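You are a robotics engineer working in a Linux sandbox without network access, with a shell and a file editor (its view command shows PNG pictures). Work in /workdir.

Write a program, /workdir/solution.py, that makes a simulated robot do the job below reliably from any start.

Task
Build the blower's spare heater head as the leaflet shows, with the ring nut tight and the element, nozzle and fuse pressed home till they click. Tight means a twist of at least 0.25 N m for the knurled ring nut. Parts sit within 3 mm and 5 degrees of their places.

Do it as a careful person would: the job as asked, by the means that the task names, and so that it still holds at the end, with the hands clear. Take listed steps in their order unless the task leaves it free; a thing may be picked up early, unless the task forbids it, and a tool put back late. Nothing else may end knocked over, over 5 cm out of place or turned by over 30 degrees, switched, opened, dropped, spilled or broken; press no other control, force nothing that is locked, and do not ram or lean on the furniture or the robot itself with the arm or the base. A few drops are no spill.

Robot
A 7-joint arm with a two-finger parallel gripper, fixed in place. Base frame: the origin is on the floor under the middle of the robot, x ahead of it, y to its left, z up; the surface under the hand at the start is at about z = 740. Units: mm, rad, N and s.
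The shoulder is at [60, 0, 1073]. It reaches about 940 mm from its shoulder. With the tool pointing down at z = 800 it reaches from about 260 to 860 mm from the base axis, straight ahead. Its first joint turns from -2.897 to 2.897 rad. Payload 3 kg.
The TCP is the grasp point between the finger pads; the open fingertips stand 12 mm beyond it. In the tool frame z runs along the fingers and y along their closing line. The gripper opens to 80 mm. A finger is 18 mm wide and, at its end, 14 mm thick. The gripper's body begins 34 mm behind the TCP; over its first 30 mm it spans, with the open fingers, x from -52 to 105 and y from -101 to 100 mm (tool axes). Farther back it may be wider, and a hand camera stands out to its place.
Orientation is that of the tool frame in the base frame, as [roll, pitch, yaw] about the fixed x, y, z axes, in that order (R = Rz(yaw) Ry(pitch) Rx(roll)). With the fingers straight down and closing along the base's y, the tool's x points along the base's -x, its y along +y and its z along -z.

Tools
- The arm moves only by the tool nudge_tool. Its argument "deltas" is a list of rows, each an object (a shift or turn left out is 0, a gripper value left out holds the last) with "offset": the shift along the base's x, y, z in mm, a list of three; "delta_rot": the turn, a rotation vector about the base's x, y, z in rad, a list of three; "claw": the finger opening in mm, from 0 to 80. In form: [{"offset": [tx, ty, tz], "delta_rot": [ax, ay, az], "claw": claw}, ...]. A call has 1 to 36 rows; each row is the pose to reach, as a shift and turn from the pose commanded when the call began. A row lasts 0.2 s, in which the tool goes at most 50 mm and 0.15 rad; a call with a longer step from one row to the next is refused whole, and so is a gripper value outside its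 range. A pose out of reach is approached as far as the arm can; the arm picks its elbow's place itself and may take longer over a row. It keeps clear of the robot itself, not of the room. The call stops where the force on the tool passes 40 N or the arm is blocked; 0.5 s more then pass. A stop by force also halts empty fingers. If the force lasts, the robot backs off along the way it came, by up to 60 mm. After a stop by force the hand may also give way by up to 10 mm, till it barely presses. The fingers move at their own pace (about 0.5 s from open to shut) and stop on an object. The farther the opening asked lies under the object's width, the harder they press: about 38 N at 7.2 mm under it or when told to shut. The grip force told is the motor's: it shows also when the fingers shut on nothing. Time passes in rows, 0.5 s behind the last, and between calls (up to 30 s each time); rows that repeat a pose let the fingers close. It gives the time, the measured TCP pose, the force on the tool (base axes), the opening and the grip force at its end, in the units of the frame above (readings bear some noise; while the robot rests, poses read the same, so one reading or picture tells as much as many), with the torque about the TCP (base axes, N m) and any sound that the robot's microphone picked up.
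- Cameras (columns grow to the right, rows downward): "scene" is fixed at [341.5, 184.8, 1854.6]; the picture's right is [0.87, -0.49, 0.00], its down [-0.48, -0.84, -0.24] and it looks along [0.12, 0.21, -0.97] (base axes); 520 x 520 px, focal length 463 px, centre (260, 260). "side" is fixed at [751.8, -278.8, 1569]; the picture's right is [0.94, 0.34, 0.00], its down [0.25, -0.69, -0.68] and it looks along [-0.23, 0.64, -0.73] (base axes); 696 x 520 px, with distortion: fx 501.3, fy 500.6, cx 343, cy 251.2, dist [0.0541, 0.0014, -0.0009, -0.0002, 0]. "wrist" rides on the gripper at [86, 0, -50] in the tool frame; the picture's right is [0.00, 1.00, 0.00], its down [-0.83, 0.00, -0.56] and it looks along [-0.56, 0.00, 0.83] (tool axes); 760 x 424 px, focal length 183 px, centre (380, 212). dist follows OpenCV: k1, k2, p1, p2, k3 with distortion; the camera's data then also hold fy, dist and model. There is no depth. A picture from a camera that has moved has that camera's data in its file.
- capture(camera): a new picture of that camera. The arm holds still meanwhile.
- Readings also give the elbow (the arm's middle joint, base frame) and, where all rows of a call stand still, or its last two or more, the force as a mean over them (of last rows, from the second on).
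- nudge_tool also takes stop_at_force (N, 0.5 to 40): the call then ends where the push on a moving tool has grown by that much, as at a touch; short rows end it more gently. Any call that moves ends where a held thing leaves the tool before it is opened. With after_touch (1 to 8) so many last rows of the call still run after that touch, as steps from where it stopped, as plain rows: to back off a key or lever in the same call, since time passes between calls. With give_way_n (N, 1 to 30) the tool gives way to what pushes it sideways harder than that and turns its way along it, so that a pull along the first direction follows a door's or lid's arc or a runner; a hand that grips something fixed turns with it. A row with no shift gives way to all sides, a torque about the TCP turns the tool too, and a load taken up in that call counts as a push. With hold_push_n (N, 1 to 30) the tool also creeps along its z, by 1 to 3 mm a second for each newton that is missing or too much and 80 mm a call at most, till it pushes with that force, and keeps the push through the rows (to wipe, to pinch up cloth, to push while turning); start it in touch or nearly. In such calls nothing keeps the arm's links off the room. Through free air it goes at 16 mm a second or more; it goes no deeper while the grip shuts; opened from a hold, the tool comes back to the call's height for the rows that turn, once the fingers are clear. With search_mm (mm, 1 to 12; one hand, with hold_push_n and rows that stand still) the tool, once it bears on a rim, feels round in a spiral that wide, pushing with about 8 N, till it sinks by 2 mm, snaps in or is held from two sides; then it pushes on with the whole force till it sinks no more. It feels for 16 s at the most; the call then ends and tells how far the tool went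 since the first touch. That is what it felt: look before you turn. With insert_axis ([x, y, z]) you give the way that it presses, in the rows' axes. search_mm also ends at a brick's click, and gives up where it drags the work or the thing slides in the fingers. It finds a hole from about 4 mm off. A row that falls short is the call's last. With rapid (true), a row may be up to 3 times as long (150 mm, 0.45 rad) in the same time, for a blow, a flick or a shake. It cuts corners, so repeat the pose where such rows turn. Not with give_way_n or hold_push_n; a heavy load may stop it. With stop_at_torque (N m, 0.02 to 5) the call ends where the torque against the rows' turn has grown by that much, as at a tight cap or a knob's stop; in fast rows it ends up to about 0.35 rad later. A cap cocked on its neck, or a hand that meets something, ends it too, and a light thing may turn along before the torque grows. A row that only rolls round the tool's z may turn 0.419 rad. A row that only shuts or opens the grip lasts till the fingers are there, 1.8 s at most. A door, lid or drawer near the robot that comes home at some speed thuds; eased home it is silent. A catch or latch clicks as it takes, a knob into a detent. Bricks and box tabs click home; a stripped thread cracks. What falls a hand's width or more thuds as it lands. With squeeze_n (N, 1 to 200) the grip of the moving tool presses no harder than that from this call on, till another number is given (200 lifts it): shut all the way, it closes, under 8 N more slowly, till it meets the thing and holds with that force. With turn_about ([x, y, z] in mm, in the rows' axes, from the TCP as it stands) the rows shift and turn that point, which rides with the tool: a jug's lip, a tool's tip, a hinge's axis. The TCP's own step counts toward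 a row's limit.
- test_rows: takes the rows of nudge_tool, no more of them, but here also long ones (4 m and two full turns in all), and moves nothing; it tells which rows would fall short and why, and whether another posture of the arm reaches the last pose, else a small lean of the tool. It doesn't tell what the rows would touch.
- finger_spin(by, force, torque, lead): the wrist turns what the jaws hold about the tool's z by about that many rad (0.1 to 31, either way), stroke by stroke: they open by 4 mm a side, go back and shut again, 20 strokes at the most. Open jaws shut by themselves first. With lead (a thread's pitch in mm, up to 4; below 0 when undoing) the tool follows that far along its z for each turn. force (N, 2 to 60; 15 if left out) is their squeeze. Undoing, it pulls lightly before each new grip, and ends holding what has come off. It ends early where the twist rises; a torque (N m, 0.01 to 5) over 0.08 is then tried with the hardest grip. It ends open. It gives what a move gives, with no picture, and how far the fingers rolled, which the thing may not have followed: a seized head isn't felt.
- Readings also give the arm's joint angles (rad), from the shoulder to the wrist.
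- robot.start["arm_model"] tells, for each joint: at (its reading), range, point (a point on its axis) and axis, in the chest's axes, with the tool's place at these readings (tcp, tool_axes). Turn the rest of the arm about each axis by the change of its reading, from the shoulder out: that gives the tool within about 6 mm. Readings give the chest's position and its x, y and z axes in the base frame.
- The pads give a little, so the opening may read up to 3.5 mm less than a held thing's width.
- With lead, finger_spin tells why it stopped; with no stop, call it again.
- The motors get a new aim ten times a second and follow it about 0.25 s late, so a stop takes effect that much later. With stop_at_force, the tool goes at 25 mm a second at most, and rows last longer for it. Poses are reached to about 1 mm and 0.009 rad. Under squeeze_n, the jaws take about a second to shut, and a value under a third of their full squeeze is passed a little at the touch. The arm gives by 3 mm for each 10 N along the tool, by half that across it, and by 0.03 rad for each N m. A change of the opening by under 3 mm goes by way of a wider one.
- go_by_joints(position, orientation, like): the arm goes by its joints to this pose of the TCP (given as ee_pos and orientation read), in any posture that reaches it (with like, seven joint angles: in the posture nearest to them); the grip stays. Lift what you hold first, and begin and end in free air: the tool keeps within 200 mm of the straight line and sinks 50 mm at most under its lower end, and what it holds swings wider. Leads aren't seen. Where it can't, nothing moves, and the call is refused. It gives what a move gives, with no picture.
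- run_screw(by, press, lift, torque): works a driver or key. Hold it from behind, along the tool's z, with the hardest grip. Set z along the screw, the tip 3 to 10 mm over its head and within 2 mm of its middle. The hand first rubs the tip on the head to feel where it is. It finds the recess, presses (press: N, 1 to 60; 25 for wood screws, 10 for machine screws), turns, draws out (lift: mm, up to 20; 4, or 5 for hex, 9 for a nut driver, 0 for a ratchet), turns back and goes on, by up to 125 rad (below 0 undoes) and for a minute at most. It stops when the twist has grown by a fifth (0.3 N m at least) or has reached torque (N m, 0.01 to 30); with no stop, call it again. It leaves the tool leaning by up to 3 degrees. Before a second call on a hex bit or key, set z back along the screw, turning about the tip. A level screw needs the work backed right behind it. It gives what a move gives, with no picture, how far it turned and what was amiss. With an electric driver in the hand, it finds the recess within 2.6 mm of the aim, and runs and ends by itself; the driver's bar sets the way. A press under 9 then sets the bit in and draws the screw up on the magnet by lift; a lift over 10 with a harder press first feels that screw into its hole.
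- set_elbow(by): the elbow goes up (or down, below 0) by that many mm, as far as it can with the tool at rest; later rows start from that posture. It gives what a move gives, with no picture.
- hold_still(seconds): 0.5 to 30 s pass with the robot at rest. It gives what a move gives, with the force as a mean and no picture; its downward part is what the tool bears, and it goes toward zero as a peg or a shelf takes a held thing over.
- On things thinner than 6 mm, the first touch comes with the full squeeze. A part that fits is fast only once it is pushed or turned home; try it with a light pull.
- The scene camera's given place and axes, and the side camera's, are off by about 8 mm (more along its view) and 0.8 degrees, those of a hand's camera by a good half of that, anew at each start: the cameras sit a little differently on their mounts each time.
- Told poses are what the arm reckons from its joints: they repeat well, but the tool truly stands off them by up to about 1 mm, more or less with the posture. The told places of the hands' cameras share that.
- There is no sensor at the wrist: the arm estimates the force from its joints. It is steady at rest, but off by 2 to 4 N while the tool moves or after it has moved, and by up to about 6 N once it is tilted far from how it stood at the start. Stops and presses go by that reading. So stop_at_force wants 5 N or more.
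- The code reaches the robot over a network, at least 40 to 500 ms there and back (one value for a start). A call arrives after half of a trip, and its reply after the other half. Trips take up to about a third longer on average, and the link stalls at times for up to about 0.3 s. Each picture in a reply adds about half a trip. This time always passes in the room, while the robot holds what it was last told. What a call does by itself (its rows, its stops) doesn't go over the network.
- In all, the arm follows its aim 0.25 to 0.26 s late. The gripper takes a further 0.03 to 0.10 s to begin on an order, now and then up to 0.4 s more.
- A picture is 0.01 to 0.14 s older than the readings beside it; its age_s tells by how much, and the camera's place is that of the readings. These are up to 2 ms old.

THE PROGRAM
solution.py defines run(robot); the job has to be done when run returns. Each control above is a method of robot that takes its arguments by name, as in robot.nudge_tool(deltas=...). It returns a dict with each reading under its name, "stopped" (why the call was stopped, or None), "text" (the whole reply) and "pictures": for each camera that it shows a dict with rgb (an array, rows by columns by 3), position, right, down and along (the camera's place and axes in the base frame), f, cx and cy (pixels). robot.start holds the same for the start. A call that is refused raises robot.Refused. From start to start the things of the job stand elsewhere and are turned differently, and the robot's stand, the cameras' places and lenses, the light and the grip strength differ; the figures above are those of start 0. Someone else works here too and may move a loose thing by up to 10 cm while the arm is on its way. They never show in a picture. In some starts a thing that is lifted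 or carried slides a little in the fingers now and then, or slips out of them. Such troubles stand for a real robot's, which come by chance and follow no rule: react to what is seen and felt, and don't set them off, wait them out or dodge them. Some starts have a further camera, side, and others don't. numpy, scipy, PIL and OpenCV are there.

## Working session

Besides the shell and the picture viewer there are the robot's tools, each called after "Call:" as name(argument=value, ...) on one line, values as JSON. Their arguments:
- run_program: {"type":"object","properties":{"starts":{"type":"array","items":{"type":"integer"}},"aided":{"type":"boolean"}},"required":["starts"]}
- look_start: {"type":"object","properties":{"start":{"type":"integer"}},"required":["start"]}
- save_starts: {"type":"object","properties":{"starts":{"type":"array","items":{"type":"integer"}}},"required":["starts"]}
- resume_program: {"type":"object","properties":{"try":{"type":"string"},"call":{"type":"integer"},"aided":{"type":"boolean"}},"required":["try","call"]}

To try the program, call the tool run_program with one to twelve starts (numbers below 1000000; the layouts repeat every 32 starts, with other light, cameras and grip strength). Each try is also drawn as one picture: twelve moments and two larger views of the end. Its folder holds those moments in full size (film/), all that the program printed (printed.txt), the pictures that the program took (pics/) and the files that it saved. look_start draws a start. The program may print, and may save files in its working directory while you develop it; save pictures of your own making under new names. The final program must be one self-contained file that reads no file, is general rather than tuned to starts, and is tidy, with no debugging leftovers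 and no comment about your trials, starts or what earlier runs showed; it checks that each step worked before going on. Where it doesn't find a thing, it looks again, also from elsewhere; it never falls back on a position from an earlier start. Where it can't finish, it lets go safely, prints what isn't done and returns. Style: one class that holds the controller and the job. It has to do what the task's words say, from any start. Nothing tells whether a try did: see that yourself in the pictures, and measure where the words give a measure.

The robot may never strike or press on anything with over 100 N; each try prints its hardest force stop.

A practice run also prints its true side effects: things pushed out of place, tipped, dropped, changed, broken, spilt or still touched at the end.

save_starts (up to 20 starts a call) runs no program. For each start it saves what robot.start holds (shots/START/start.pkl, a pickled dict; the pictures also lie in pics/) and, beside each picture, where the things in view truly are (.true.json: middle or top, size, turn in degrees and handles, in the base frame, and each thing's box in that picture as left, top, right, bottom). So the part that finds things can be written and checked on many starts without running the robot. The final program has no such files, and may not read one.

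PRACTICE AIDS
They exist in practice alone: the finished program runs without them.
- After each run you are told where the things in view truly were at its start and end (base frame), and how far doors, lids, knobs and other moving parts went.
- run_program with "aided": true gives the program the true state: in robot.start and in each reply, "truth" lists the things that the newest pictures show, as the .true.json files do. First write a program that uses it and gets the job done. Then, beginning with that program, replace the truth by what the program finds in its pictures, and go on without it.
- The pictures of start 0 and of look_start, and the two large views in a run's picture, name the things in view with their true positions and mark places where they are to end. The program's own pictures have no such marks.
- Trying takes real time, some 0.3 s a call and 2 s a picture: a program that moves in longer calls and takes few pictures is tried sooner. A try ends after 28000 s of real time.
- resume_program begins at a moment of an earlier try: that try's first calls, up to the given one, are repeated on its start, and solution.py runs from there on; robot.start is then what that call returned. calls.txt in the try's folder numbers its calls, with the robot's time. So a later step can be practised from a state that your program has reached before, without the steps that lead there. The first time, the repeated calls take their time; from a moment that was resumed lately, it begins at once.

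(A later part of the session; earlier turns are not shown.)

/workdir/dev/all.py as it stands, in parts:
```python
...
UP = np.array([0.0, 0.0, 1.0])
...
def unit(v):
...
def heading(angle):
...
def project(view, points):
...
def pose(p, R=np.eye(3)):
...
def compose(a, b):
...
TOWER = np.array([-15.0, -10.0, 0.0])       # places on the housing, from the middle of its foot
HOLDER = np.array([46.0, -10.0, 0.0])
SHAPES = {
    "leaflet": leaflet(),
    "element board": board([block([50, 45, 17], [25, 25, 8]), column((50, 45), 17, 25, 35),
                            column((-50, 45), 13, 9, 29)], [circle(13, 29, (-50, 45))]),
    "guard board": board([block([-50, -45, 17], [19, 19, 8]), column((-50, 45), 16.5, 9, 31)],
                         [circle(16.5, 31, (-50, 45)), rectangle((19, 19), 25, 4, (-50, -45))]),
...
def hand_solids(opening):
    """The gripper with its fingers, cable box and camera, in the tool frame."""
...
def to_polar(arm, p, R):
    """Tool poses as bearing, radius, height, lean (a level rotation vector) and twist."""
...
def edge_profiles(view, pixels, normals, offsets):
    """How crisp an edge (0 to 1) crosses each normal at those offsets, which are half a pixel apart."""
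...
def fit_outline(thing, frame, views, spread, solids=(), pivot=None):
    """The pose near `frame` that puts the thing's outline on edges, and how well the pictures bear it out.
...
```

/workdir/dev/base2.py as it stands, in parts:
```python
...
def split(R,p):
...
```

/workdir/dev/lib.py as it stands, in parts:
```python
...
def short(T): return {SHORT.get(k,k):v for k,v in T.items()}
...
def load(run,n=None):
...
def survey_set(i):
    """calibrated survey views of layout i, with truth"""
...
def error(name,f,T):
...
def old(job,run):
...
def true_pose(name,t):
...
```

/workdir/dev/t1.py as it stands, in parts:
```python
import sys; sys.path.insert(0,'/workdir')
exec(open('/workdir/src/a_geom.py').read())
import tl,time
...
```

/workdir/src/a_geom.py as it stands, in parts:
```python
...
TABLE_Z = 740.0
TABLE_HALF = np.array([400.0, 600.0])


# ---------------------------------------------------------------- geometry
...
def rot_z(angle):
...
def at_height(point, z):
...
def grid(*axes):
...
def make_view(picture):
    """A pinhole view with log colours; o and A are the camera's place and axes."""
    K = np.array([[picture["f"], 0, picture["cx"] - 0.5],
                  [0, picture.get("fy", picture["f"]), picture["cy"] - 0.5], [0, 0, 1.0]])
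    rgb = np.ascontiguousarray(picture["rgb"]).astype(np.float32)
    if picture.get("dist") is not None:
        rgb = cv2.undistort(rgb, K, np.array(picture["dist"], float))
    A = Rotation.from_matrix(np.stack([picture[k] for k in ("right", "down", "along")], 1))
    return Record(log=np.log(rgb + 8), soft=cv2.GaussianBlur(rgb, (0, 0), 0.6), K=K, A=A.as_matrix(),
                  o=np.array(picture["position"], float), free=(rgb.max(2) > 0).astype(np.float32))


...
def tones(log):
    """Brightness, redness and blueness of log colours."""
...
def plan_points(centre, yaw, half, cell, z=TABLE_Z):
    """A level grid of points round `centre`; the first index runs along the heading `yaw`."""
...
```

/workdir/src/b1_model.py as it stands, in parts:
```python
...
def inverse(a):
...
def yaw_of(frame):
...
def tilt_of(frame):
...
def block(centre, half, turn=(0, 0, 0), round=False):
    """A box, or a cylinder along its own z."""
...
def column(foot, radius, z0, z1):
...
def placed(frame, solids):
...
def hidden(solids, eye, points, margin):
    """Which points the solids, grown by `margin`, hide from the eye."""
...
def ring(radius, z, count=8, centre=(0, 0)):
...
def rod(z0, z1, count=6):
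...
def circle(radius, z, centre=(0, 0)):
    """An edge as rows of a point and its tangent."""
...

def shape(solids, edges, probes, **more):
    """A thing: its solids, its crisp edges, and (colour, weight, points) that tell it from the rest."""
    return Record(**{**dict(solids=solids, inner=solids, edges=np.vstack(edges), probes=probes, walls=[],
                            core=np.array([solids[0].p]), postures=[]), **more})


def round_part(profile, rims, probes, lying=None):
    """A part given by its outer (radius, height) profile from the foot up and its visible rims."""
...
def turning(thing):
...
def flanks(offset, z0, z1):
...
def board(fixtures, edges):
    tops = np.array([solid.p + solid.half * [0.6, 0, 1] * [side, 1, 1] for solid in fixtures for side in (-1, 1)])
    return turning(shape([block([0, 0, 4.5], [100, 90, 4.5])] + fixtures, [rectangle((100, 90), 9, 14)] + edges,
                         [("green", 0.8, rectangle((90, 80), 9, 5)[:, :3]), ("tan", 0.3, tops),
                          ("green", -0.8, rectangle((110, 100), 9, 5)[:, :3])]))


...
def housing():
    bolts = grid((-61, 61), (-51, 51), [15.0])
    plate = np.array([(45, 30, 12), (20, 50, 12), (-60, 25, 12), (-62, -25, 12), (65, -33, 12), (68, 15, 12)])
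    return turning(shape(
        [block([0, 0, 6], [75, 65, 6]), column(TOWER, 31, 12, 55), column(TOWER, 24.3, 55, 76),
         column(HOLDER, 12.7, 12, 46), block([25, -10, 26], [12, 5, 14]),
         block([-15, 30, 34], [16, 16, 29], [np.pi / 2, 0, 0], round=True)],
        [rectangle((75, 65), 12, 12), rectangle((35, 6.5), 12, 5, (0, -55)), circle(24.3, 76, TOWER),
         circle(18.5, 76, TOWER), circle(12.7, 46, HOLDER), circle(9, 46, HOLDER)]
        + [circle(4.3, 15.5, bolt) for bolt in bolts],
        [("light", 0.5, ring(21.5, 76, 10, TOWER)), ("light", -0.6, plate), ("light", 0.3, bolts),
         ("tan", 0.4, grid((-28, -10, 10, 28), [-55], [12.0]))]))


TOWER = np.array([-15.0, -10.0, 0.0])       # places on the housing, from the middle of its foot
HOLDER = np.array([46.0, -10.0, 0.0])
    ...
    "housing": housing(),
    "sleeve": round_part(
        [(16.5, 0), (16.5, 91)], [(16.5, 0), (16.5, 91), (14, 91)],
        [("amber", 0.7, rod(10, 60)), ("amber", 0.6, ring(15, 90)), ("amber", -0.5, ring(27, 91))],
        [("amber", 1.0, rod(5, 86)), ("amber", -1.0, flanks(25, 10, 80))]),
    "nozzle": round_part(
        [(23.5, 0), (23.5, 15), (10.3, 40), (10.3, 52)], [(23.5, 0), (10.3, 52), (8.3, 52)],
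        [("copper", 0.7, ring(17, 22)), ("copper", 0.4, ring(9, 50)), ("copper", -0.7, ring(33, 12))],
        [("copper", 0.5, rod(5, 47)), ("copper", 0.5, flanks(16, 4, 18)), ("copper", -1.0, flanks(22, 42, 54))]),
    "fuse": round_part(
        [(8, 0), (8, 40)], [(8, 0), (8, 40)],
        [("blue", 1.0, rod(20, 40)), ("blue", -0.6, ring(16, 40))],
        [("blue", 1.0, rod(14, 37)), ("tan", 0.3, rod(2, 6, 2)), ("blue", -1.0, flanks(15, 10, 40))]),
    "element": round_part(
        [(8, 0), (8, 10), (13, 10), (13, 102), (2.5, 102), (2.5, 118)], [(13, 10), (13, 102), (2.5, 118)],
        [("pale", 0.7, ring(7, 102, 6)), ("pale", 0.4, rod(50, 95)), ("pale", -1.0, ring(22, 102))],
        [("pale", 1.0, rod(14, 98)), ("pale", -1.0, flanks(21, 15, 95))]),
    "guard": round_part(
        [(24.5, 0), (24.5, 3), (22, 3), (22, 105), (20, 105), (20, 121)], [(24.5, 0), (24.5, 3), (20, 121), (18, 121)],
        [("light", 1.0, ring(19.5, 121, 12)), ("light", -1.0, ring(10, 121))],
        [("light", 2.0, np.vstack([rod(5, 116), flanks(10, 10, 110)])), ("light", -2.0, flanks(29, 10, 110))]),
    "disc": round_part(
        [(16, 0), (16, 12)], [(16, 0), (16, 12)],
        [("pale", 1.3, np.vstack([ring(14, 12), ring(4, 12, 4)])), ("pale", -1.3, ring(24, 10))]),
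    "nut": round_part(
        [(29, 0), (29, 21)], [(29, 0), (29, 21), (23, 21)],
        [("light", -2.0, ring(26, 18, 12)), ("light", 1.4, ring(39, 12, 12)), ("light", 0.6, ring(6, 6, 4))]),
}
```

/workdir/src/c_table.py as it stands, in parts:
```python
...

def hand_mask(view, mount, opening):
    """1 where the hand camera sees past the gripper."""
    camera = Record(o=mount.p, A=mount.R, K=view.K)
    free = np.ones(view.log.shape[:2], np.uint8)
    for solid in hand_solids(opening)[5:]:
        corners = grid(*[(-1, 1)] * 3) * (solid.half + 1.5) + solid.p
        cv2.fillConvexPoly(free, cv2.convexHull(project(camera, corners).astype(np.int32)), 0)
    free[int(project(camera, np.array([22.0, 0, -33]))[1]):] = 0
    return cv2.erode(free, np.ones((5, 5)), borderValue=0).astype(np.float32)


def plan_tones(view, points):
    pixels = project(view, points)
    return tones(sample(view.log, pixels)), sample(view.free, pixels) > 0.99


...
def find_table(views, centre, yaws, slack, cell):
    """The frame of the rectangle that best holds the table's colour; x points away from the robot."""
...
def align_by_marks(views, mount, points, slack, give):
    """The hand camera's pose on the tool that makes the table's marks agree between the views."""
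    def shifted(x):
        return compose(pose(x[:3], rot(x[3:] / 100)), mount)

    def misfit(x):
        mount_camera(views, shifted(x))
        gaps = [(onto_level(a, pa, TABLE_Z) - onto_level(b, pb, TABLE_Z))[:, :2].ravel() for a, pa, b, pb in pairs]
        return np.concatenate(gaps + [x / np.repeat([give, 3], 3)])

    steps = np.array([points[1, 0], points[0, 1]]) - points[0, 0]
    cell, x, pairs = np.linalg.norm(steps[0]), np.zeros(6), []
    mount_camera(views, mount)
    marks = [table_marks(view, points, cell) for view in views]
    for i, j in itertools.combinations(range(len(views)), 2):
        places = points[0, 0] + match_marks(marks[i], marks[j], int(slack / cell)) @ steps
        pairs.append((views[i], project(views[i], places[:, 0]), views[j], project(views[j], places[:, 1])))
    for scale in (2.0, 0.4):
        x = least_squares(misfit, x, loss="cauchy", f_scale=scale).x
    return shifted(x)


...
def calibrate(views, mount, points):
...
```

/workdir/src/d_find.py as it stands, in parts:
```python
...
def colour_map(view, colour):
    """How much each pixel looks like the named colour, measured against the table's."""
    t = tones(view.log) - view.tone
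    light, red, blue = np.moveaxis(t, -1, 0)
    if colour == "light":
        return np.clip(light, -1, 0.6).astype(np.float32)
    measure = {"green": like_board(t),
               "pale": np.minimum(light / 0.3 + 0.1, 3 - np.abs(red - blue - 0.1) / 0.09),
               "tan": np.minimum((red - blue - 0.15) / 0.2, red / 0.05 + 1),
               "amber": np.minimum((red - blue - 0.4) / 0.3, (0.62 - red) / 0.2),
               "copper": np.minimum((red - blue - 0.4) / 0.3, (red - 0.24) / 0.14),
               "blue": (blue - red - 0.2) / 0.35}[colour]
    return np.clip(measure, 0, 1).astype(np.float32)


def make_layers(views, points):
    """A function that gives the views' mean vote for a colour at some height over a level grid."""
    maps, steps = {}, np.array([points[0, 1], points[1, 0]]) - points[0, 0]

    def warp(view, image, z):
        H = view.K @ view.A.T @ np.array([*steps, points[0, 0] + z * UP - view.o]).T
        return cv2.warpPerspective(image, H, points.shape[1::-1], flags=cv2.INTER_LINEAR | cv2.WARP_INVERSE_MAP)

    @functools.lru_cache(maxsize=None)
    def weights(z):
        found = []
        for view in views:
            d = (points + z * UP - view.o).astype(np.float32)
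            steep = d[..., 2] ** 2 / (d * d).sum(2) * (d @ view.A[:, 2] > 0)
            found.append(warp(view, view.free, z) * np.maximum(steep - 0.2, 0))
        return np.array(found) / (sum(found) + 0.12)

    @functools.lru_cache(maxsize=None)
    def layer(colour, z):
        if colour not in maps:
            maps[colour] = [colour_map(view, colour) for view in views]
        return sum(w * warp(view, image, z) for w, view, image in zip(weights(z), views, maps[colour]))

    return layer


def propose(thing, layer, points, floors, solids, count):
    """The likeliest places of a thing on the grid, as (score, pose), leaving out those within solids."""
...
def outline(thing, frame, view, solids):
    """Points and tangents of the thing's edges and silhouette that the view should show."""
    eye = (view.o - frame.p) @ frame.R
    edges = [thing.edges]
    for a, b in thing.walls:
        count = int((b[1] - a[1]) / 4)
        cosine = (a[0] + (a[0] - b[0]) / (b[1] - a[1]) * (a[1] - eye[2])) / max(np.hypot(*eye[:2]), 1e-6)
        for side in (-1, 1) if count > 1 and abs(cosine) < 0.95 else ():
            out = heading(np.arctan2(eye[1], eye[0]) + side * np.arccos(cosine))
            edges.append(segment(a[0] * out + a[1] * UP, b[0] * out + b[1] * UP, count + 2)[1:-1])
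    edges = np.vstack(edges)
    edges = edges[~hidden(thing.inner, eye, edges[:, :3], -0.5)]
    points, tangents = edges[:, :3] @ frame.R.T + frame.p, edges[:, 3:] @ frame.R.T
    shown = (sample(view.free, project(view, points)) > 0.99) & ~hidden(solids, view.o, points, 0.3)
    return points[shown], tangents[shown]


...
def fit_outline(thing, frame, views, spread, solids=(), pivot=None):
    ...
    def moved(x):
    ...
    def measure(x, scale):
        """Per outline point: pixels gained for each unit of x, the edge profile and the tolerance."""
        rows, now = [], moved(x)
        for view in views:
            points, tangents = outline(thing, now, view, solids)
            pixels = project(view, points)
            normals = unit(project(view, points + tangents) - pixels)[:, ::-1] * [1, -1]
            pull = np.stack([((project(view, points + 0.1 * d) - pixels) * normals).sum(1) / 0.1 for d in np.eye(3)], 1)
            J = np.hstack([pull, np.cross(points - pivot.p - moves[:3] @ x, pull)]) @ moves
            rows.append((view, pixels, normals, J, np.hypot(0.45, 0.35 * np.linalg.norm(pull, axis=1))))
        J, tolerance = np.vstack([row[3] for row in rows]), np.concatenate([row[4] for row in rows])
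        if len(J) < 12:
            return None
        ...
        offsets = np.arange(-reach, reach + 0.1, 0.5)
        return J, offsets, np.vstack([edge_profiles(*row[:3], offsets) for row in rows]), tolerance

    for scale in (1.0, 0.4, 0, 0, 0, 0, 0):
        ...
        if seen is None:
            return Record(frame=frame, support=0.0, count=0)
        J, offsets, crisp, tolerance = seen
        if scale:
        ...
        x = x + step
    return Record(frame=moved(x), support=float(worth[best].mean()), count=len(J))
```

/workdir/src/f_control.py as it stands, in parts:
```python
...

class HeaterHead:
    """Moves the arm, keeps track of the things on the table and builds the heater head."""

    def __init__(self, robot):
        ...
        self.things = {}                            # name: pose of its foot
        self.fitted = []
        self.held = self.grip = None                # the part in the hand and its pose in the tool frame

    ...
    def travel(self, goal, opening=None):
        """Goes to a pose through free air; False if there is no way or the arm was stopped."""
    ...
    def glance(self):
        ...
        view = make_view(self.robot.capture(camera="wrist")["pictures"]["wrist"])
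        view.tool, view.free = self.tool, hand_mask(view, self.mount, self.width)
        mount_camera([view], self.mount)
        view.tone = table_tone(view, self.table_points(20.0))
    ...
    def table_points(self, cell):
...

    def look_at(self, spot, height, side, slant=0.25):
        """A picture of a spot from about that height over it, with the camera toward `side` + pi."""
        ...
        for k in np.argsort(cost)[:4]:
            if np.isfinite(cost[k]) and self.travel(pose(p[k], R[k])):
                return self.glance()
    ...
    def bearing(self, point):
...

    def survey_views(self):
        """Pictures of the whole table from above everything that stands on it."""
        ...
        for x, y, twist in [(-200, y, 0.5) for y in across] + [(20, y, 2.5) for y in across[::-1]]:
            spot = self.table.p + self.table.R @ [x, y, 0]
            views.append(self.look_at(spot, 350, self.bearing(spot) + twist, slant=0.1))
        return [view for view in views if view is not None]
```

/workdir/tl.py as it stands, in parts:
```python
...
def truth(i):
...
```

View /workdir/v/a.png

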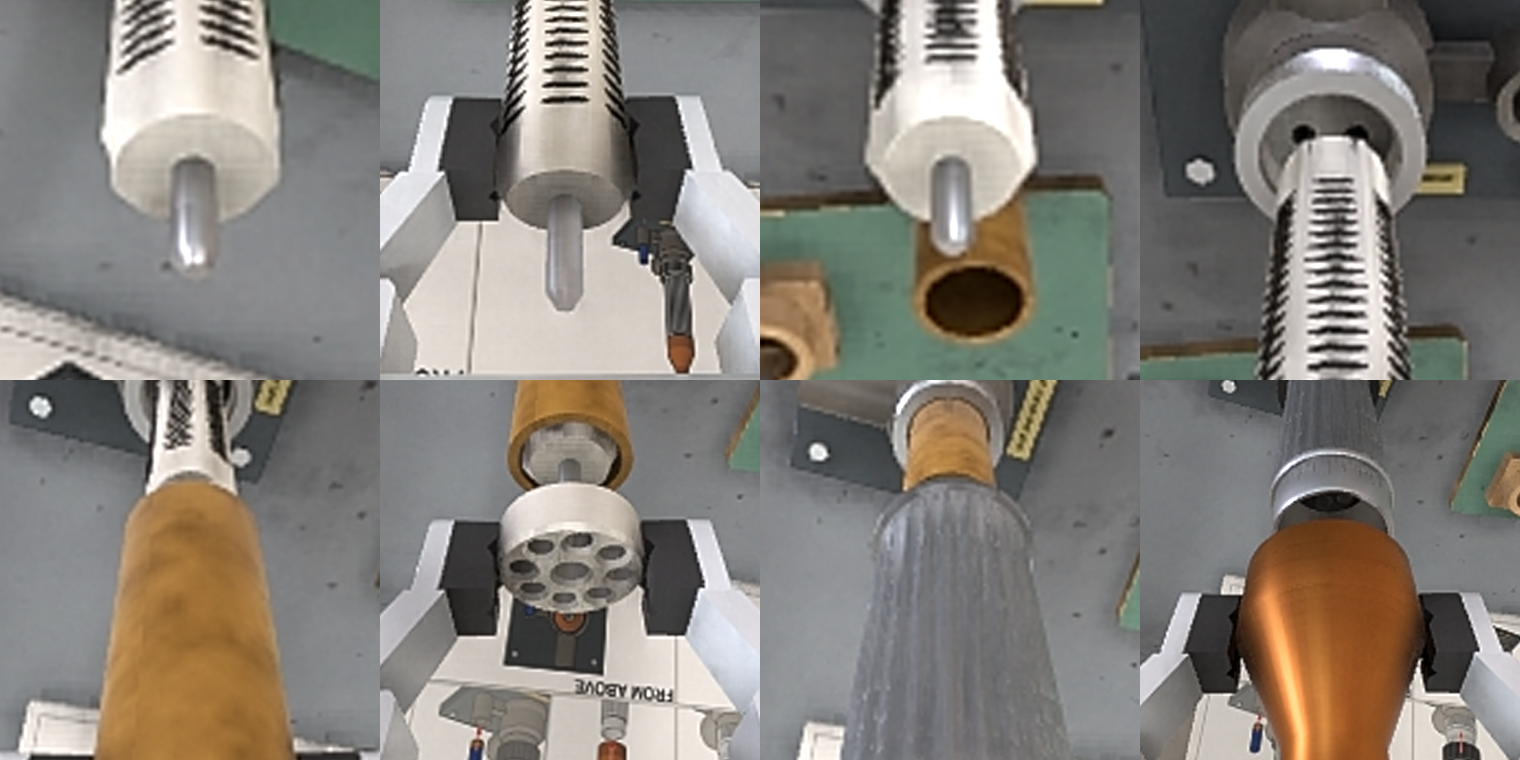

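```bash
cd /workdir; cat >> dev/lib.py <<'E'
def crisp_at(v,P,Tn):
    px=project(v,P); n=unit(project(v,P+Tn)-px)[:,::-1]*[1,-1]
    return edge_profiles(v,px,n,np.array([0.]))[:,0]
def hough(S,cases,rs,zs,half=1.2):
    """edge vote for rims (near and far half apart) and for upright silhouettes"""
    out=np.zeros((3,len(zs),len(rs))); Z,Rr=np.meshgrid(zs,rs,indexing='ij'); n=0
    for f,W in cases:
        for v in W:
            eye=(v.o-f.p)@f.R; a0=np.arctan2(eye[1],eye[0]); n+=1
            for k,angs in enumerate((np.linspace(-1.5,1.5,13),np.pi+np.linspace(-1.5,1.5,13))):
                for a in a0+angs:
                    P=(Rr.reshape(-1,1)*heading(a)+Z.reshape(-1,1)*UP)@f.R.T+f.p
                    out[k]+=crisp_at(v,P,f.R@heading(a+np.pi/2)).reshape(Z.shape)/13
            for s in (-1,1):
                P=(Rr.reshape(-1,1)*heading(a0+s*np.arccos(Rr.ravel()/np.hypot(*eye[:2])))+Z.reshape(-1,1)*UP)@f.R.T+f.p
                out[2]+=crisp_at(v,P,f.R[:,2]).reshape(Z.shape)/2
    return out/n
def peaks(m,rs,zs,n=5):
    k=np.flatnonzero(m==cv2.dilate(m,np.ones((9,9)))); k=k[np.argsort(-m.flat[k])[:n]]
    return ' '.join(f'({rs[i%len(rs)]:.1f},{zs[i//len(rs)]:.1f}:{100*m.flat[i]:.0f})' for i in k)
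E
cat > dev/t13.py <<'E'
exec(open('/workdir/dev/lib.py').read())
job,V,T=survey_set(1); W=old(job,'004'); T=short(tl.truth(1))
for k,name in enumerate(('housing','element','sleeve','disc','nut','guard','nozzle','fuse')):
    S=SHAPES[name]; w=W[3*k:3*k+3]; f=true_pose(name,T[name]); f.p[2]-=.2
    f=fit_outline(S,f,w,[2,2,.01,1e-4,1e-4,.03]).frame
    jobs=[(name,f,26,60,80),(name+' holder',compose(f,pose(HOLDER)),14,38,50)] if k==0 else [(name,f,S.radius+2,-2,S.length+2)]
    if k==0: jobs[0]=(name,compose(f,pose(TOWER)),26,60,80)
    for nm,f,r1,z0,z1 in jobs:
        rs=np.arange(1.5,r1,.1); zs=np.arange(z0,z1,.2); H=hough(S,[(f,w)],rs,zs)
        print(nm,'\n near',peaks(H[0],rs,zs),'\n far ',peaks(H[1],rs,zs,4),'\n both',peaks(H[0]/2+H[1]/2,rs,zs,3))
        if k: print(' sil ',[(int(zs[j]),round(float(rs[H[2][j:j+15].mean(0)[::-1][:60].argmax()*-1-1]),1)) for j in range(10,len(zs)-15,len(zs)//9)])
E
python3 dev/t13.py
```

```text
housing 
 near (17.0,74.4:69) (18.1,75.6:67) (24.6,64.0:67) (24.4,76.0:61) (24.8,72.2:54) 
 far  (24.4,75.8:74) (17.1,74.4:69) (16.0,77.4:57) (19.3,72.8:54) 
 both (17.0,74.4:69) (24.4,75.8:67) (18.3,75.8:60)
housing holder 
 near (7.7,43.0:79) (7.2,39.4:70) (12.6,44.6:54) (12.5,49.8:54) (3.6,39.2:48) 
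 far  (8.5,43.0:69) (8.5,46.0:64) (10.5,38.0:58) (13.9,43.8:57) 
 both (8.0,43.8:73) (7.6,39.4:59) (12.8,45.2:52)
element 
 near (14.4,23.2:77) (2.8,101.4:74) (12.7,18.6:68) (14.1,28.8:67) (13.3,84.2:65) 
 far  (11.5,100.4:65) (1.7,115.2:60) (1.5,117.0:59) (3.0,114.0:59) 
 both (14.3,23.0:59) (2.8,101.4:59) (1.5,117.0:57)
 sil  [(0, 9.6), (13, 13.9), (26, 14.2), (40, 11.2), (53, 12.1), (66, 12.1), (80, 12.7), (93, 12.7), (107, 13.1)]
sleeve 
 near (13.5,91.0:88) (1.5,79.8:73) (16.9,1.8:56) (4.8,82.4:56) (16.3,92.8:53) 
 far  (13.5,90.8:82) (16.6,90.8:63) (17.6,87.8:62) (14.3,87.0:61) 
 both (13.5,90.8:85) (16.6,90.8:58) (1.5,79.2:56)
 sil  [(0, 16.8), (10, 16.6), (20, 16.6), (31, 16.7), (41, 16.7), (51, 16.7), (62, 16.6), (72, 16.6), (83, 16.6)]
disc 
 near (3.1,10.6:89) (16.0,10.8:79) (16.1,1.0:76) (1.5,3.6:69) (8.3,11.4:68) 
 far  (3.5,10.6:87) (16.1,10.8:85) (1.6,6.6:74) (8.1,11.2:74) 
 both (3.3,10.8:88) (16.1,10.8:82) (8.2,11.2:71)
 sil  [(0, 16.0), (1, 16.0), (3, 16.0), (4, 16.0), (6, 16.0), (7, 16.0), (9, 16.0)]
nut 
 near (21.9,19.6:77) (28.4,21.2:59) (22.6,11.2:55) (30.0,3.0:53) (27.7,-1.8:51) 
 far  (28.0,20.4:79) (22.8,20.2:76) (21.3,21.4:66) (20.3,22.2:66) 
 both (22.3,20.6:72) (28.2,20.4:68) (21.4,18.6:57)
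 sil  [(0, 28.1), (2, 28.2), (5, 28.3), (7, 28.7), (10, 28.3), (12, 28.9), (15, 28.6), (18, 28.5)]
guard 
 near (17.6,121.0:85) (2.4,105.0:69) (25.0,4.8:61) (24.8,2.8:61) (22.4,103.6:61) 
 far  (17.0,120.8:86) (18.9,119.2:77) (4.4,73.8:57) (18.8,115.2:56) 
 both (17.5,120.4:82) (19.4,119.0:61) (1.5,103.4:55)
 sil  [(0, 21.7), (13, 21.7), (27, 21.7), (41, 21.8), (55, 21.8), (68, 21.8), (82, 21.9), (96, 21.9), (110, 20.5)]
nozzle 
 near (8.4,51.6:91) (10.4,53.8:76) (10.5,51.6:71) (1.5,44.8:65) (4.4,47.2:62) 
 far  (8.8,51.6:88) (10.9,50.0:76) (9.8,36.2:64) (13.8,32.0:61) 
 both (8.7,51.8:89) (10.5,51.6:72) (1.5,44.2:50)
 sil  [(0, 22.3), (6, 22.5), (12, 22.9), (18, 22.9), (24, 19.8), (30, 19.5), (37, 20.2), (43, 23.1), (49, 19.5)]
fuse 
 near (7.7,2.6:68) (8.2,11.0:68) (8.1,40.0:63) (4.0,4.4:59) (1.8,1.8:56) 
 far  (7.9,40.0:68) (8.5,27.8:43) (9.9,26.4:43) (1.5,-1.4:42) 
 both (8.0,39.8:66) (7.1,41.0:58) (8.1,10.6:47)
 sil  [(0, 7.9), (4, 6.7), (9, 8.2), (14, 8.1), (19, 7.9), (23, 7.8), (28, 7.9), (33, 7.9), (38, 7.9)]<string>:80: RuntimeWarning: invalid value encountered in arccos
```

```bash
cd /workdir; python3 - <<'E'
s=open('/workdir/src/b1_model.py').read()
a=s.index('    "sleeve": round_part(')
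s=s[:a]+'''    "sleeve": round_part(
        [(16.6, 0), (16.6, 91)], [(16.6, 0), (16.6, 91), (13.5, 91), (13.5, 0)],
        [("amber", 0.7, rod(10, 60)), ("amber", 0.6, ring(15, 90)), ("amber", -0.5, ring(27, 91))],
        [("amber", 1.0, rod(5, 86)), ("amber", -1.0, flanks(25, 10, 80))]),
    "nozzle": round_part(
        [(22.3, 0), (23, 20), (10.5, 45), (10.5, 52)], [(22.3, 0), (10.5, 52), (8.7, 52)],
        [("copper", 0.7, ring(17, 26)), ("copper", 0.4, ring(9, 50)), ("copper", -0.7, ring(33, 12))],
        [("copper", 0.5, rod(5, 47)), ("copper", 0.5, flanks(16, 4, 18)), ("copper", -1.0, flanks(22, 42, 54))]),
    "fuse": round_part(
        [(7, 0), (7, 10.5), (8, 10.5), (8, 40)], [(7, 0), (8, 10.5), (8, 40)],
        [("blue", 1.0, rod(20, 40)), ("blue", -0.6, ring(16, 40))],
        [("blue", 1.0, rod(14, 37)), ("tan", 0.3, rod(2, 6, 2)), ("blue", -1.0, flanks(15, 10, 40))]),
    "guard": round_part(
        [(24.5, 0), (24.5, 3), (21.8, 3), (21.8, 105), (19.4, 105), (19.4, 121)],
        [(24.5, 0), (24.5, 3), (19.4, 120.5), (17.4, 121)],
        [("light", 1.0, ring(19, 121, 12)), ("light", -1.0, ring(10, 121))],
        [("light", 1.2, np.vstack([rod(5, 116), flanks(10, 10, 110)])), ("light", -1.2, flanks(29, 10, 110))]),
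    "element": round_part(
        [(8, 0), (8, 10), (12.8, 10), (12.8, 98), (11, 102), (2.9, 102), (2.9, 115), (1.5, 118)],
        [(12.8, 10), (11, 102), (2.9, 102), (1.5, 118)],
        [("pale", 0.7, ring(7, 102, 6)), ("pale", 0.4, rod(50, 95)), ("pale", -1.0, ring(22, 102))],
        [("pale", 0.8, rod(14, 98)), ("pale", -1.2, flanks(21, 15, 95))]),
    "disc": round_part(
        [(16, 0), (16, 11)], [(16, 0), (16, 11), (3.3, 11)],
        [("pale", 1.3, np.vstack([ring(14, 11), ring(5, 11, 4)])), ("pale", -1.3, ring(24, 10))]),
    "nut": round_part(
        [(28.5, 0), (28.5, 20.6)], [(28.5, 0), (28.2, 20.6), (22.4, 20.6)],
        [("light", -2.0, ring(26, 18, 12)), ("light", 1.4, ring(39, 12, 12)), ("light", 0.6, ring(6, 6, 4))]),
}
ELEMENT_STAND = pose([50, 45, 11])          # where the element stands on its board


def fitting(on, place, mouth, width, grips, click=0.0):
    """How a part goes on: onto what, its foot's final place on the housing, the height at which it first
    meets anything, its width, its grips as (lean in degrees, height of the TCP, TCP's distance from the axis)
    and the push that clicks it home."""
    return Record(on=on, seat=pose(place), mouth=mouth, width=width, click=click,
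                  grips=[(np.radians(lean), height, out * np.sign(lean)) for lean, height, out in grips])


def long_grips(height):
    return [(lean, height, 0) for lean in (0, 20, -20, 35, -35, -50, -65)] + [
        (lean, height - 4, out) for lean in (70, -80, 90) for out in (0, 4)]


FITTINGS = {                                # in the leaflet's order
    "element": fitting("housing", TOWER + 54 * UP, 76, 25.6, long_grips(94), click=10.0),
    "sleeve": fitting("element", TOWER + 64 * UP, 172, 33, long_grips(80)),
    "disc": fitting("element", TOWER + 156 * UP, 172, 32,
                    [(0, 13.5, 0), (20, 16, -3), (-20, 16, -3), (35, 16.5, -1), (-35, 16.5, -1)]),
    "guard": fitting("sleeve", TOWER + 76 * UP, 172, 44, long_grips(94)[:1] + long_grips(97)[1:]),
    "nut": fitting("guard", TOWER + 64 * UP, 197, 57, [(50, 18, 3), (50, 22, 3), (42, 18, 3), (42, 22, 2)]),
    "nozzle": fitting("guard", TOWER + 181 * UP, 197, 46,
                      [(0, 21, 0), (20, 22, 0), (-20, 22, 0), (35, 20, 0), (-35, 20, 0), (70, 15, 0), (90, 14, 0)],
                      click=14.0),
    "fuse": fitting("housing", HOLDER + 30.3 * UP, 46, 16,
                    [(50, 37, 0), (60, 37, 0), (-35, 37, 0), (-45, 37, 0), (40, 37, 0), (-45, 36, 8.5), (-55, 36, 8.5),
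                     (70, 36, 8)], click=6.0),
}
'''
s=s.replace('''circle(24.3, 76, TOWER),
         circle(18.5, 76, TOWER), circle(12.7, 46, HOLDER), circle(9, 46, HOLDER)]''','''circle(24.45, 76, TOWER),
         circle(17, 74.6, TOWER), circle(12.8, 45.5, HOLDER), circle(8.1, 44, HOLDER)]''').replace('column(TOWER, 24.3, 55, 76)','column(TOWER, 24.4, 55, 76)').replace('column(HOLDER, 12.7, 12, 46)','column(HOLDER, 12.7, 12, 45.5)')
s=s.replace('''def shape(solids, edges, probes, **more):''','''def shape(solids, edges, probes, **more):''')
s=s.replace('''    return turning(shape(
        [block([0, 0, 6], [75, 65, 6]), column(TOWER, 31''','''    thing = turning(shape(
        [block([0, 0, 6], [75, 65, 6]), column(TOWER, 31''').replace('''         ("tan", 0.4, grid((-28, -10, 10, 28), [-55], [12.0]))]))
''','''         ("tan", 0.4, grid((-28, -10, 10, 28), [-55], [12.0]))]))
    thing.inner = [s for s in thing.solids[:2] + thing.solids[4:]] + [column(TOWER, 24.4, 55, 74), column(HOLDER, 12.7, 12, 43.5)]
    return thing
''')
open('/workdir/src/b1_model.py','w').write(s)

s=open('/workdir/src/d_find.py').read()
s=s.replace('''    """How much each pixel looks like the named colour, measured against the table's."""
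    t = tones(view.log) - view.tone
    light, red, blue = np.moveaxis(t, -1, 0)
    if colour == "light":
        return np.clip(light, -1, 0.6).astype(np.float32)
''','''    """How much each pixel looks like the named colour, measured against the table's."""
    if colour not in view.maps:
        view.maps[colour] = colour_votes(tones(view.log) - view.tone, colour).astype(np.float32)
    return view.maps[colour]


def colour_votes(t, colour):
    light, red, blue = np.moveaxis(t, -1, 0)
    if colour == "light":
        return np.clip(light, -1, 0.6)
''').replace('return np.clip(measure, 0, 1).astype(np.float32)','return np.clip(measure, 0, 1)')
s=s.replace('maps, steps = {}, np.array','steps = np.array').replace('''        if colour not in maps:
            maps[colour] = [colour_map(view, colour) for view in views]
        return sum(w * warp(view, image, z) for w, view, image in zip(weights(z), views, maps[colour]))
''','''        return sum(w * warp(view, colour_map(view, colour), z) for w, view in zip(weights(z), views))
''')
s=s.replace('hidden(solids, view.o, points, 0.3)','hidden(solids, view.o, points, -0.6)')
s=s.replace('''            return Record(frame=frame, support=0.0, count=0)
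        J, offsets, crisp, tolerance = seen''','''            return Record(frame=frame, support=0.0, least=0.0, count=0)
        J, offsets, crisp, tolerance, counts = seen''')
s=s.replace('''        return J, offsets, np.vstack([edge_profiles(*row[:3], offsets) for row in rows]), tolerance
''','''        crisp = np.vstack([edge_profiles(*row[:3], offsets) for row in rows])
        return J, offsets, crisp, tolerance, [len(row[1]) for row in rows]
''')
s=s.replace('''    return Record(frame=moved(x), support=float(worth[best].mean()), count=len(J))''','''    by_view = [part.mean() for part in np.split(worth[best], np.cumsum(counts)) if len(part) >= 0.5 * max(counts)]
    return Record(frame=moved(x), support=worth[best].mean(), least=min(by_view), count=len(J))''')
open('/workdir/src/d_find.py','w').write(s)
s=open('/workdir/src/a_geom.py').read()
s=s.replace('''free=(rgb.max(2) > 0).astype(np.float32))''','''free=(rgb.max(2) > 0).astype(np.float32), maps={})''')
open('/workdir/src/a_geom.py','w').write(s)

s=open('/workdir/src/c_table.py').read()
a=s.index('def hand_mask'); b=s.index('def plan_tones')
s=s[:a]+'''def hand_mask(view, mount, opening, load=None):
    """1 where the hand camera sees past the gripper and the points of its load."""
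    camera = Record(o=mount.p, A=mount.R, K=view.K)
    free = np.ones(view.log.shape[:2], np.uint8)
    clouds = [grid(*[(-1, 1)] * 3) * (solid.half + 0.5) + solid.p for solid in hand_solids(opening)[5:]]
    for cloud in clouds + ([] if load is None else [load]):
        pixels = np.clip(project(camera, cloud), -3000, 3000)
        cv2.fillConvexPoly(free, cv2.convexHull(pixels.astype(np.int32)), 0)
    free[int(project(camera, np.array([22.0, 0, -33]))[1]):] = 0
    return cv2.erode(free, np.ones((7, 7)), borderValue=0).astype(np.float32)


'''+s[b:]
open('/workdir/src/c_table.py','w').write(s)
s=open('/workdir/src/f_control.py').read()
s=s.replace('hand_mask(view, self.mount, self.width)\n        mount_camera','hand_mask(view, self.mount, self.width, self.load())\n        mount_camera')
s=s.replace('''class HeaterHead:''','''class Trouble(Exception):
    """A step can't be finished."""


class HeaterHead:''')
open('/workdir/src/f_control.py','w').write(s)
E
cat > src/g_look.py <<'E'

    # ---- knowing where things are

    def fit(self, name, frame, views, spread, pivot=None):
        return fit_outline(SHAPES[name], frame, views, np.array(spread, float), self.solids([name]), pivot)

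    def fit_freely(self, name, frame, views, slack=3.0):
        """Fits a loose thing; one that turns out to stand straight is fitted again as such."""
        if name not in FITTINGS:
            return self.fit(name, frame, views, [slack, slack, 0.5, 1e-4, 1e-4, 0.01 * slack])
        sway = slack * np.clip(1.2 / SHAPES[name].length, 0.02, 0.07)
        found = self.fit(name, frame, views, [slack] * 3 + [sway] * 3)
        if tilt_of(found.frame) < 0.09:
            middle = SHAPES[name].length / 2
            straight = pose(found.frame.p + middle * (found.frame.R[:, 2] - UP), rot_z(yaw_of(frame)))
            found = self.fit(name, straight, views, [1, 1, 1, 0.001, 0.001, 1e-5])
        return found

    def put(self, name, frame):
        """Notes a thing's pose; what is fitted goes along with the housing."""
        if name == "housing" and name in self.things:
            motion = compose(frame, inverse(self.things[name]))
            self.things.update({part: compose(motion, self.things[part]) for part in self.fitted})
        self.things[name] = frame

    def middle(self, name):
        frame = self.things[name]
        return frame.p + frame.R @ SHAPES[name].core.mean(0)

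    def scan(self, views, points, lost=()):
        """Checks the known things against the views and looks on the grid for those that are missing."""
        def nearest(frame):
            return sorted(views, key=lambda view: np.linalg.norm(view.o - frame.p))[:6]

        missing = []
        for name in SHAPES:
            if name == self.held or name in self.fitted:
                continue
            if name in lost or name not in self.things:
                missing.append(name)
            elif name != "leaflet" and np.linalg.norm(points - self.things[name].p, axis=2).min() < 40:
                found = self.fit_freely(name, self.things[name], nearest(self.things[name]), 1.5)
                if found.count > len(SHAPES[name].edges) and found.support < SEEN:
                    missing.append(name)
        layer = make_layers(views, points)
        while missing:
            name, stack = missing[0], self.fitted * (missing[0] == "housing")
            solids = [Record(**{**vars(s), "half": s.half + 4 * (other == "leaflet")})
                      for other in self.things if other not in missing + stack
                      for s in placed(self.things[other], SHAPES[other].solids)]
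            options = propose(SHAPES[name], layer, points, (0, 9) if name in FITTINGS else (0,), solids,
                              6 if name in FITTINGS else 3)
            if name == "element" and "element board" in self.things:
                stand = compose(self.things["element board"], ELEMENT_STAND)
                options = [(1.3, stand)] + [option for option in options if np.linalg.norm(option[1].p - stand.p) > 15]
            if name in self.things and name != "housing":
                self.last_seen[name] = self.things.pop(name).p
            best, merit = None, 0.15
            for score, frame in options:
                found = self.fit_freely(name, frame, nearest(frame))
                if found.support > SEEN and min(score, 1.3) * found.support > merit:
                    best, merit = found.frame, min(score, 1.3) * found.support
            if best is not None:
                self.put(name, best)
            missing.pop(0)

    def survey(self):
        """Looks over the whole table, sets the hand camera right and finds the things."""
        views = self.survey_views(80.0)
        if len(views) < 4:
            raise Trouble("the table can't be looked over")
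        self.mount = calibrate(views, self.mount, self.table_points(1.5))
        for view in views:
            view.free = hand_mask(view, self.mount, self.width)
        self.table = find_table(views, self.table.p, yaw_of(self.table) + np.radians(np.arange(-2, 2.1, 0.5)), 30, 4.0)
        self.scan(views, self.table_points(3.0))
        for name in SHAPES:
            if name not in self.things and "board" not in name:
                self.search(name)

    def search(self, name):
        """Looks for a thing round its last place, then over the whole table."""
        spot = self.middle(name) if name in self.things else self.last_seen.get(name)
        for attempt in range(0 if spot is not None else 1, 3):
            if attempt == 0:
                spot = at_height(spot, TABLE_Z)
                views = [self.look_at(spot, 290, self.bearing(spot) + twist, 0.3) for twist in (-0.9, 0.9, 2.7)]
                points = plan_points(spot, yaw_of(self.table), 210, 3.0)
            else:
                views, points = self.survey_views(shift=60.0 * (attempt - 1)), self.table_points(3.0)
            views = [view for view in views if view is not None]
            before = self.things.get(name)
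            if len(views) > 1:
                self.scan(views, points, lost=[name])
            if name in self.things and self.things[name] is not before:
                return
        raise Trouble(f"the {name} can't be found")

    def inspect(self, name):
        """Measures a thing from close by and from two sides, searching for it if it isn't there."""
        for _ in range(4):
            if name in self.things:
                spot = self.middle(name)
                twists = sorted((-0.1, 2.0), key=lambda t: abs(t - to_polar(self.arm, self.aim.p, self.aim.R)[5]))
                height = 175 if name == "housing" else 105 + 0.45 * SHAPES[name].length
                views = [self.look_at(spot, height, self.bearing(spot) + twist, 0.5) for twist in twists]
                views = [view for view in views if view is not None]
                found = views and self.fit_freely(name, self.things[name], views)
                if found and found.least > SEEN:
                    self.put(name, found.frame)
                    return views
            self.search(name)
        raise Trouble(f"the {name} can't be made out")
E
python3 - <<'E'
s=open('/workdir/src/f_control.py').read()
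s=s.replace('''    def survey_views(self):''','''    def survey_views(self, opening=None, shift=0.0):''').replace('''            spot = self.table.p + self.table.R @ [x, y, 0]
            views.append(self.look_at(spot, 350, self.bearing(spot) + twist, slant=0.1))''','''            spot = self.table.p + self.table.R @ [x - shift, y + shift, 0]
            views.append(self.look_at(spot, 350, self.bearing(spot) + twist, 0.1, opening))''')
s=s.replace('def look_at(self, spot, height, side, slant=0.25):','def look_at(self, spot, height, side, slant, opening=None):').replace('self.travel(pose(p[k], R[k])):','self.travel(pose(p[k], R[k]), opening):')
s=s.replace('''        self.fitted = []
''','''        self.last_seen = {}                         # name: where a thing was before it went missing
        self.fitted = []
''')
open('/workdir/src/f_control.py','w').write(s)
s=open('/workdir/src/a_geom.py').read()
s=s.replace('''TABLE_HALF = np.array([400.0, 600.0])
''','''TABLE_HALF = np.array([400.0, 600.0])
SEEN = 0.33                                 # the least support of an outline that is really there
''')
open('/workdir/src/a_geom.py','w').write(s)
E
cat > dev/t6.py <<'E'
exec(open('/workdir/dev/lib.py').read())
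for i in map(int,sys.argv[1:]):
    job,V,T=survey_set(i); t0=time.time(); t=job.table
    job.table=find_table(V,t.p,yaw_of(t)+np.radians(np.arange(-2,2.1,.5)),30,4.)
    job.scan(V,job.table_points(3.0)); line=f'{i}: tab {job.table.p[:2].round()} {np.degrees(yaw_of(job.table)):.1f}'
    for name in SHAPES:
        if name not in job.things: line+=f' {name} NONE'; continue
        f=job.things[name]; e,a=error(name,f,T)
        if np.linalg.norm(e)>2.2+3*(name=='leaflet') or abs(a)>3: line+=f' {name} {e.round()}{a:.0f}'
    absent=[]
    for name in FITTINGS:
        f=pose(job.table.p+job.table.R@[-330,-100,0]); absent.append(job.fit_freely(name,f,nearest(V,f.p,2)).support)
    print(line,f'absent {max(absent):.2f} {time.time()-t0:.0f}s',flush=True)
    pickle.dump((job.table,job.things),open(f'/workdir/dev/world_{i}.pkl','wb'))
E
export OMP_NUM_THREADS=1 OPENBLAS_NUM_THREADS=1; (python3 dev/t6.py $(seq 0 10) > /tmp/o1 2>&1 & python3 dev/t6.py $(seq 11 21) > /tmp/o2 2>&1; wait); cat /tmp/o1 /tmp/o2
```

```text
0: tab [600. 389.] 45.0 absent 0.10 18s
1: tab [651.   2.] 0.0 absent 0.07 17s
2: tab [564. 424.] 44.5 absent 0.11 17s
3: tab [562. 496.] 45.0 nozzle [ 0. -1. -3.]0 absent 0.07 18s
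4: tab [ 651. -100.] 0.0 sleeve [ 1. -0. -9.]0 absent 0.07 16s
5: tab [493. 495.] 45.0 leaflet [-7.  7.  0.]0 absent 0.07 15s
6: tab [652. 154.] 0.0 absent 0.09 16s
7: tab [ 651. -201.] 0.0 absent 0.07 15s
8: tab [651. -96.] 0.0 absent 0.08 17s
9: tab [563. 424.] 45.0 absent 0.08 15s
10: tab [649. -97.] 0.0 absent 0.09 14s
11: tab [649. -96.] 0.0 absent 0.08 18s
12: tab [649. 153.] 0.0 absent 0.08 15s
13: tab [650. 148.] 0.0 absent 0.12 18s
14: tab [651.   2.] 0.0 absent 0.07 16s
15: tab [651. -50.] 0.0 absent 0.07 19s
16: tab [497. 497.] 45.0 absent 0.06 15s
17: tab [528. 532.] 45.0 nozzle [-4.  4.  0.]-19 absent 0.11 17s
18: tab [600. 462.] 45.0 nozzle [-0.  1. -2.]-0 absent 0.10 13s
19: tab [648.   1.] 0.0 housing [-2.  1.  1.]-0 sleeve [-2. -0.  1.]0 fuse [-1.  2.  2.]2 element [-2. -0.  1.]0 nut [-1.  2.  2.]0 absent 0.10 15s
20: tab [648. -48.] 0.0 absent 0.07 17s
21: tab [ 649. -146.] 0.0 absent 0.08 13s
```

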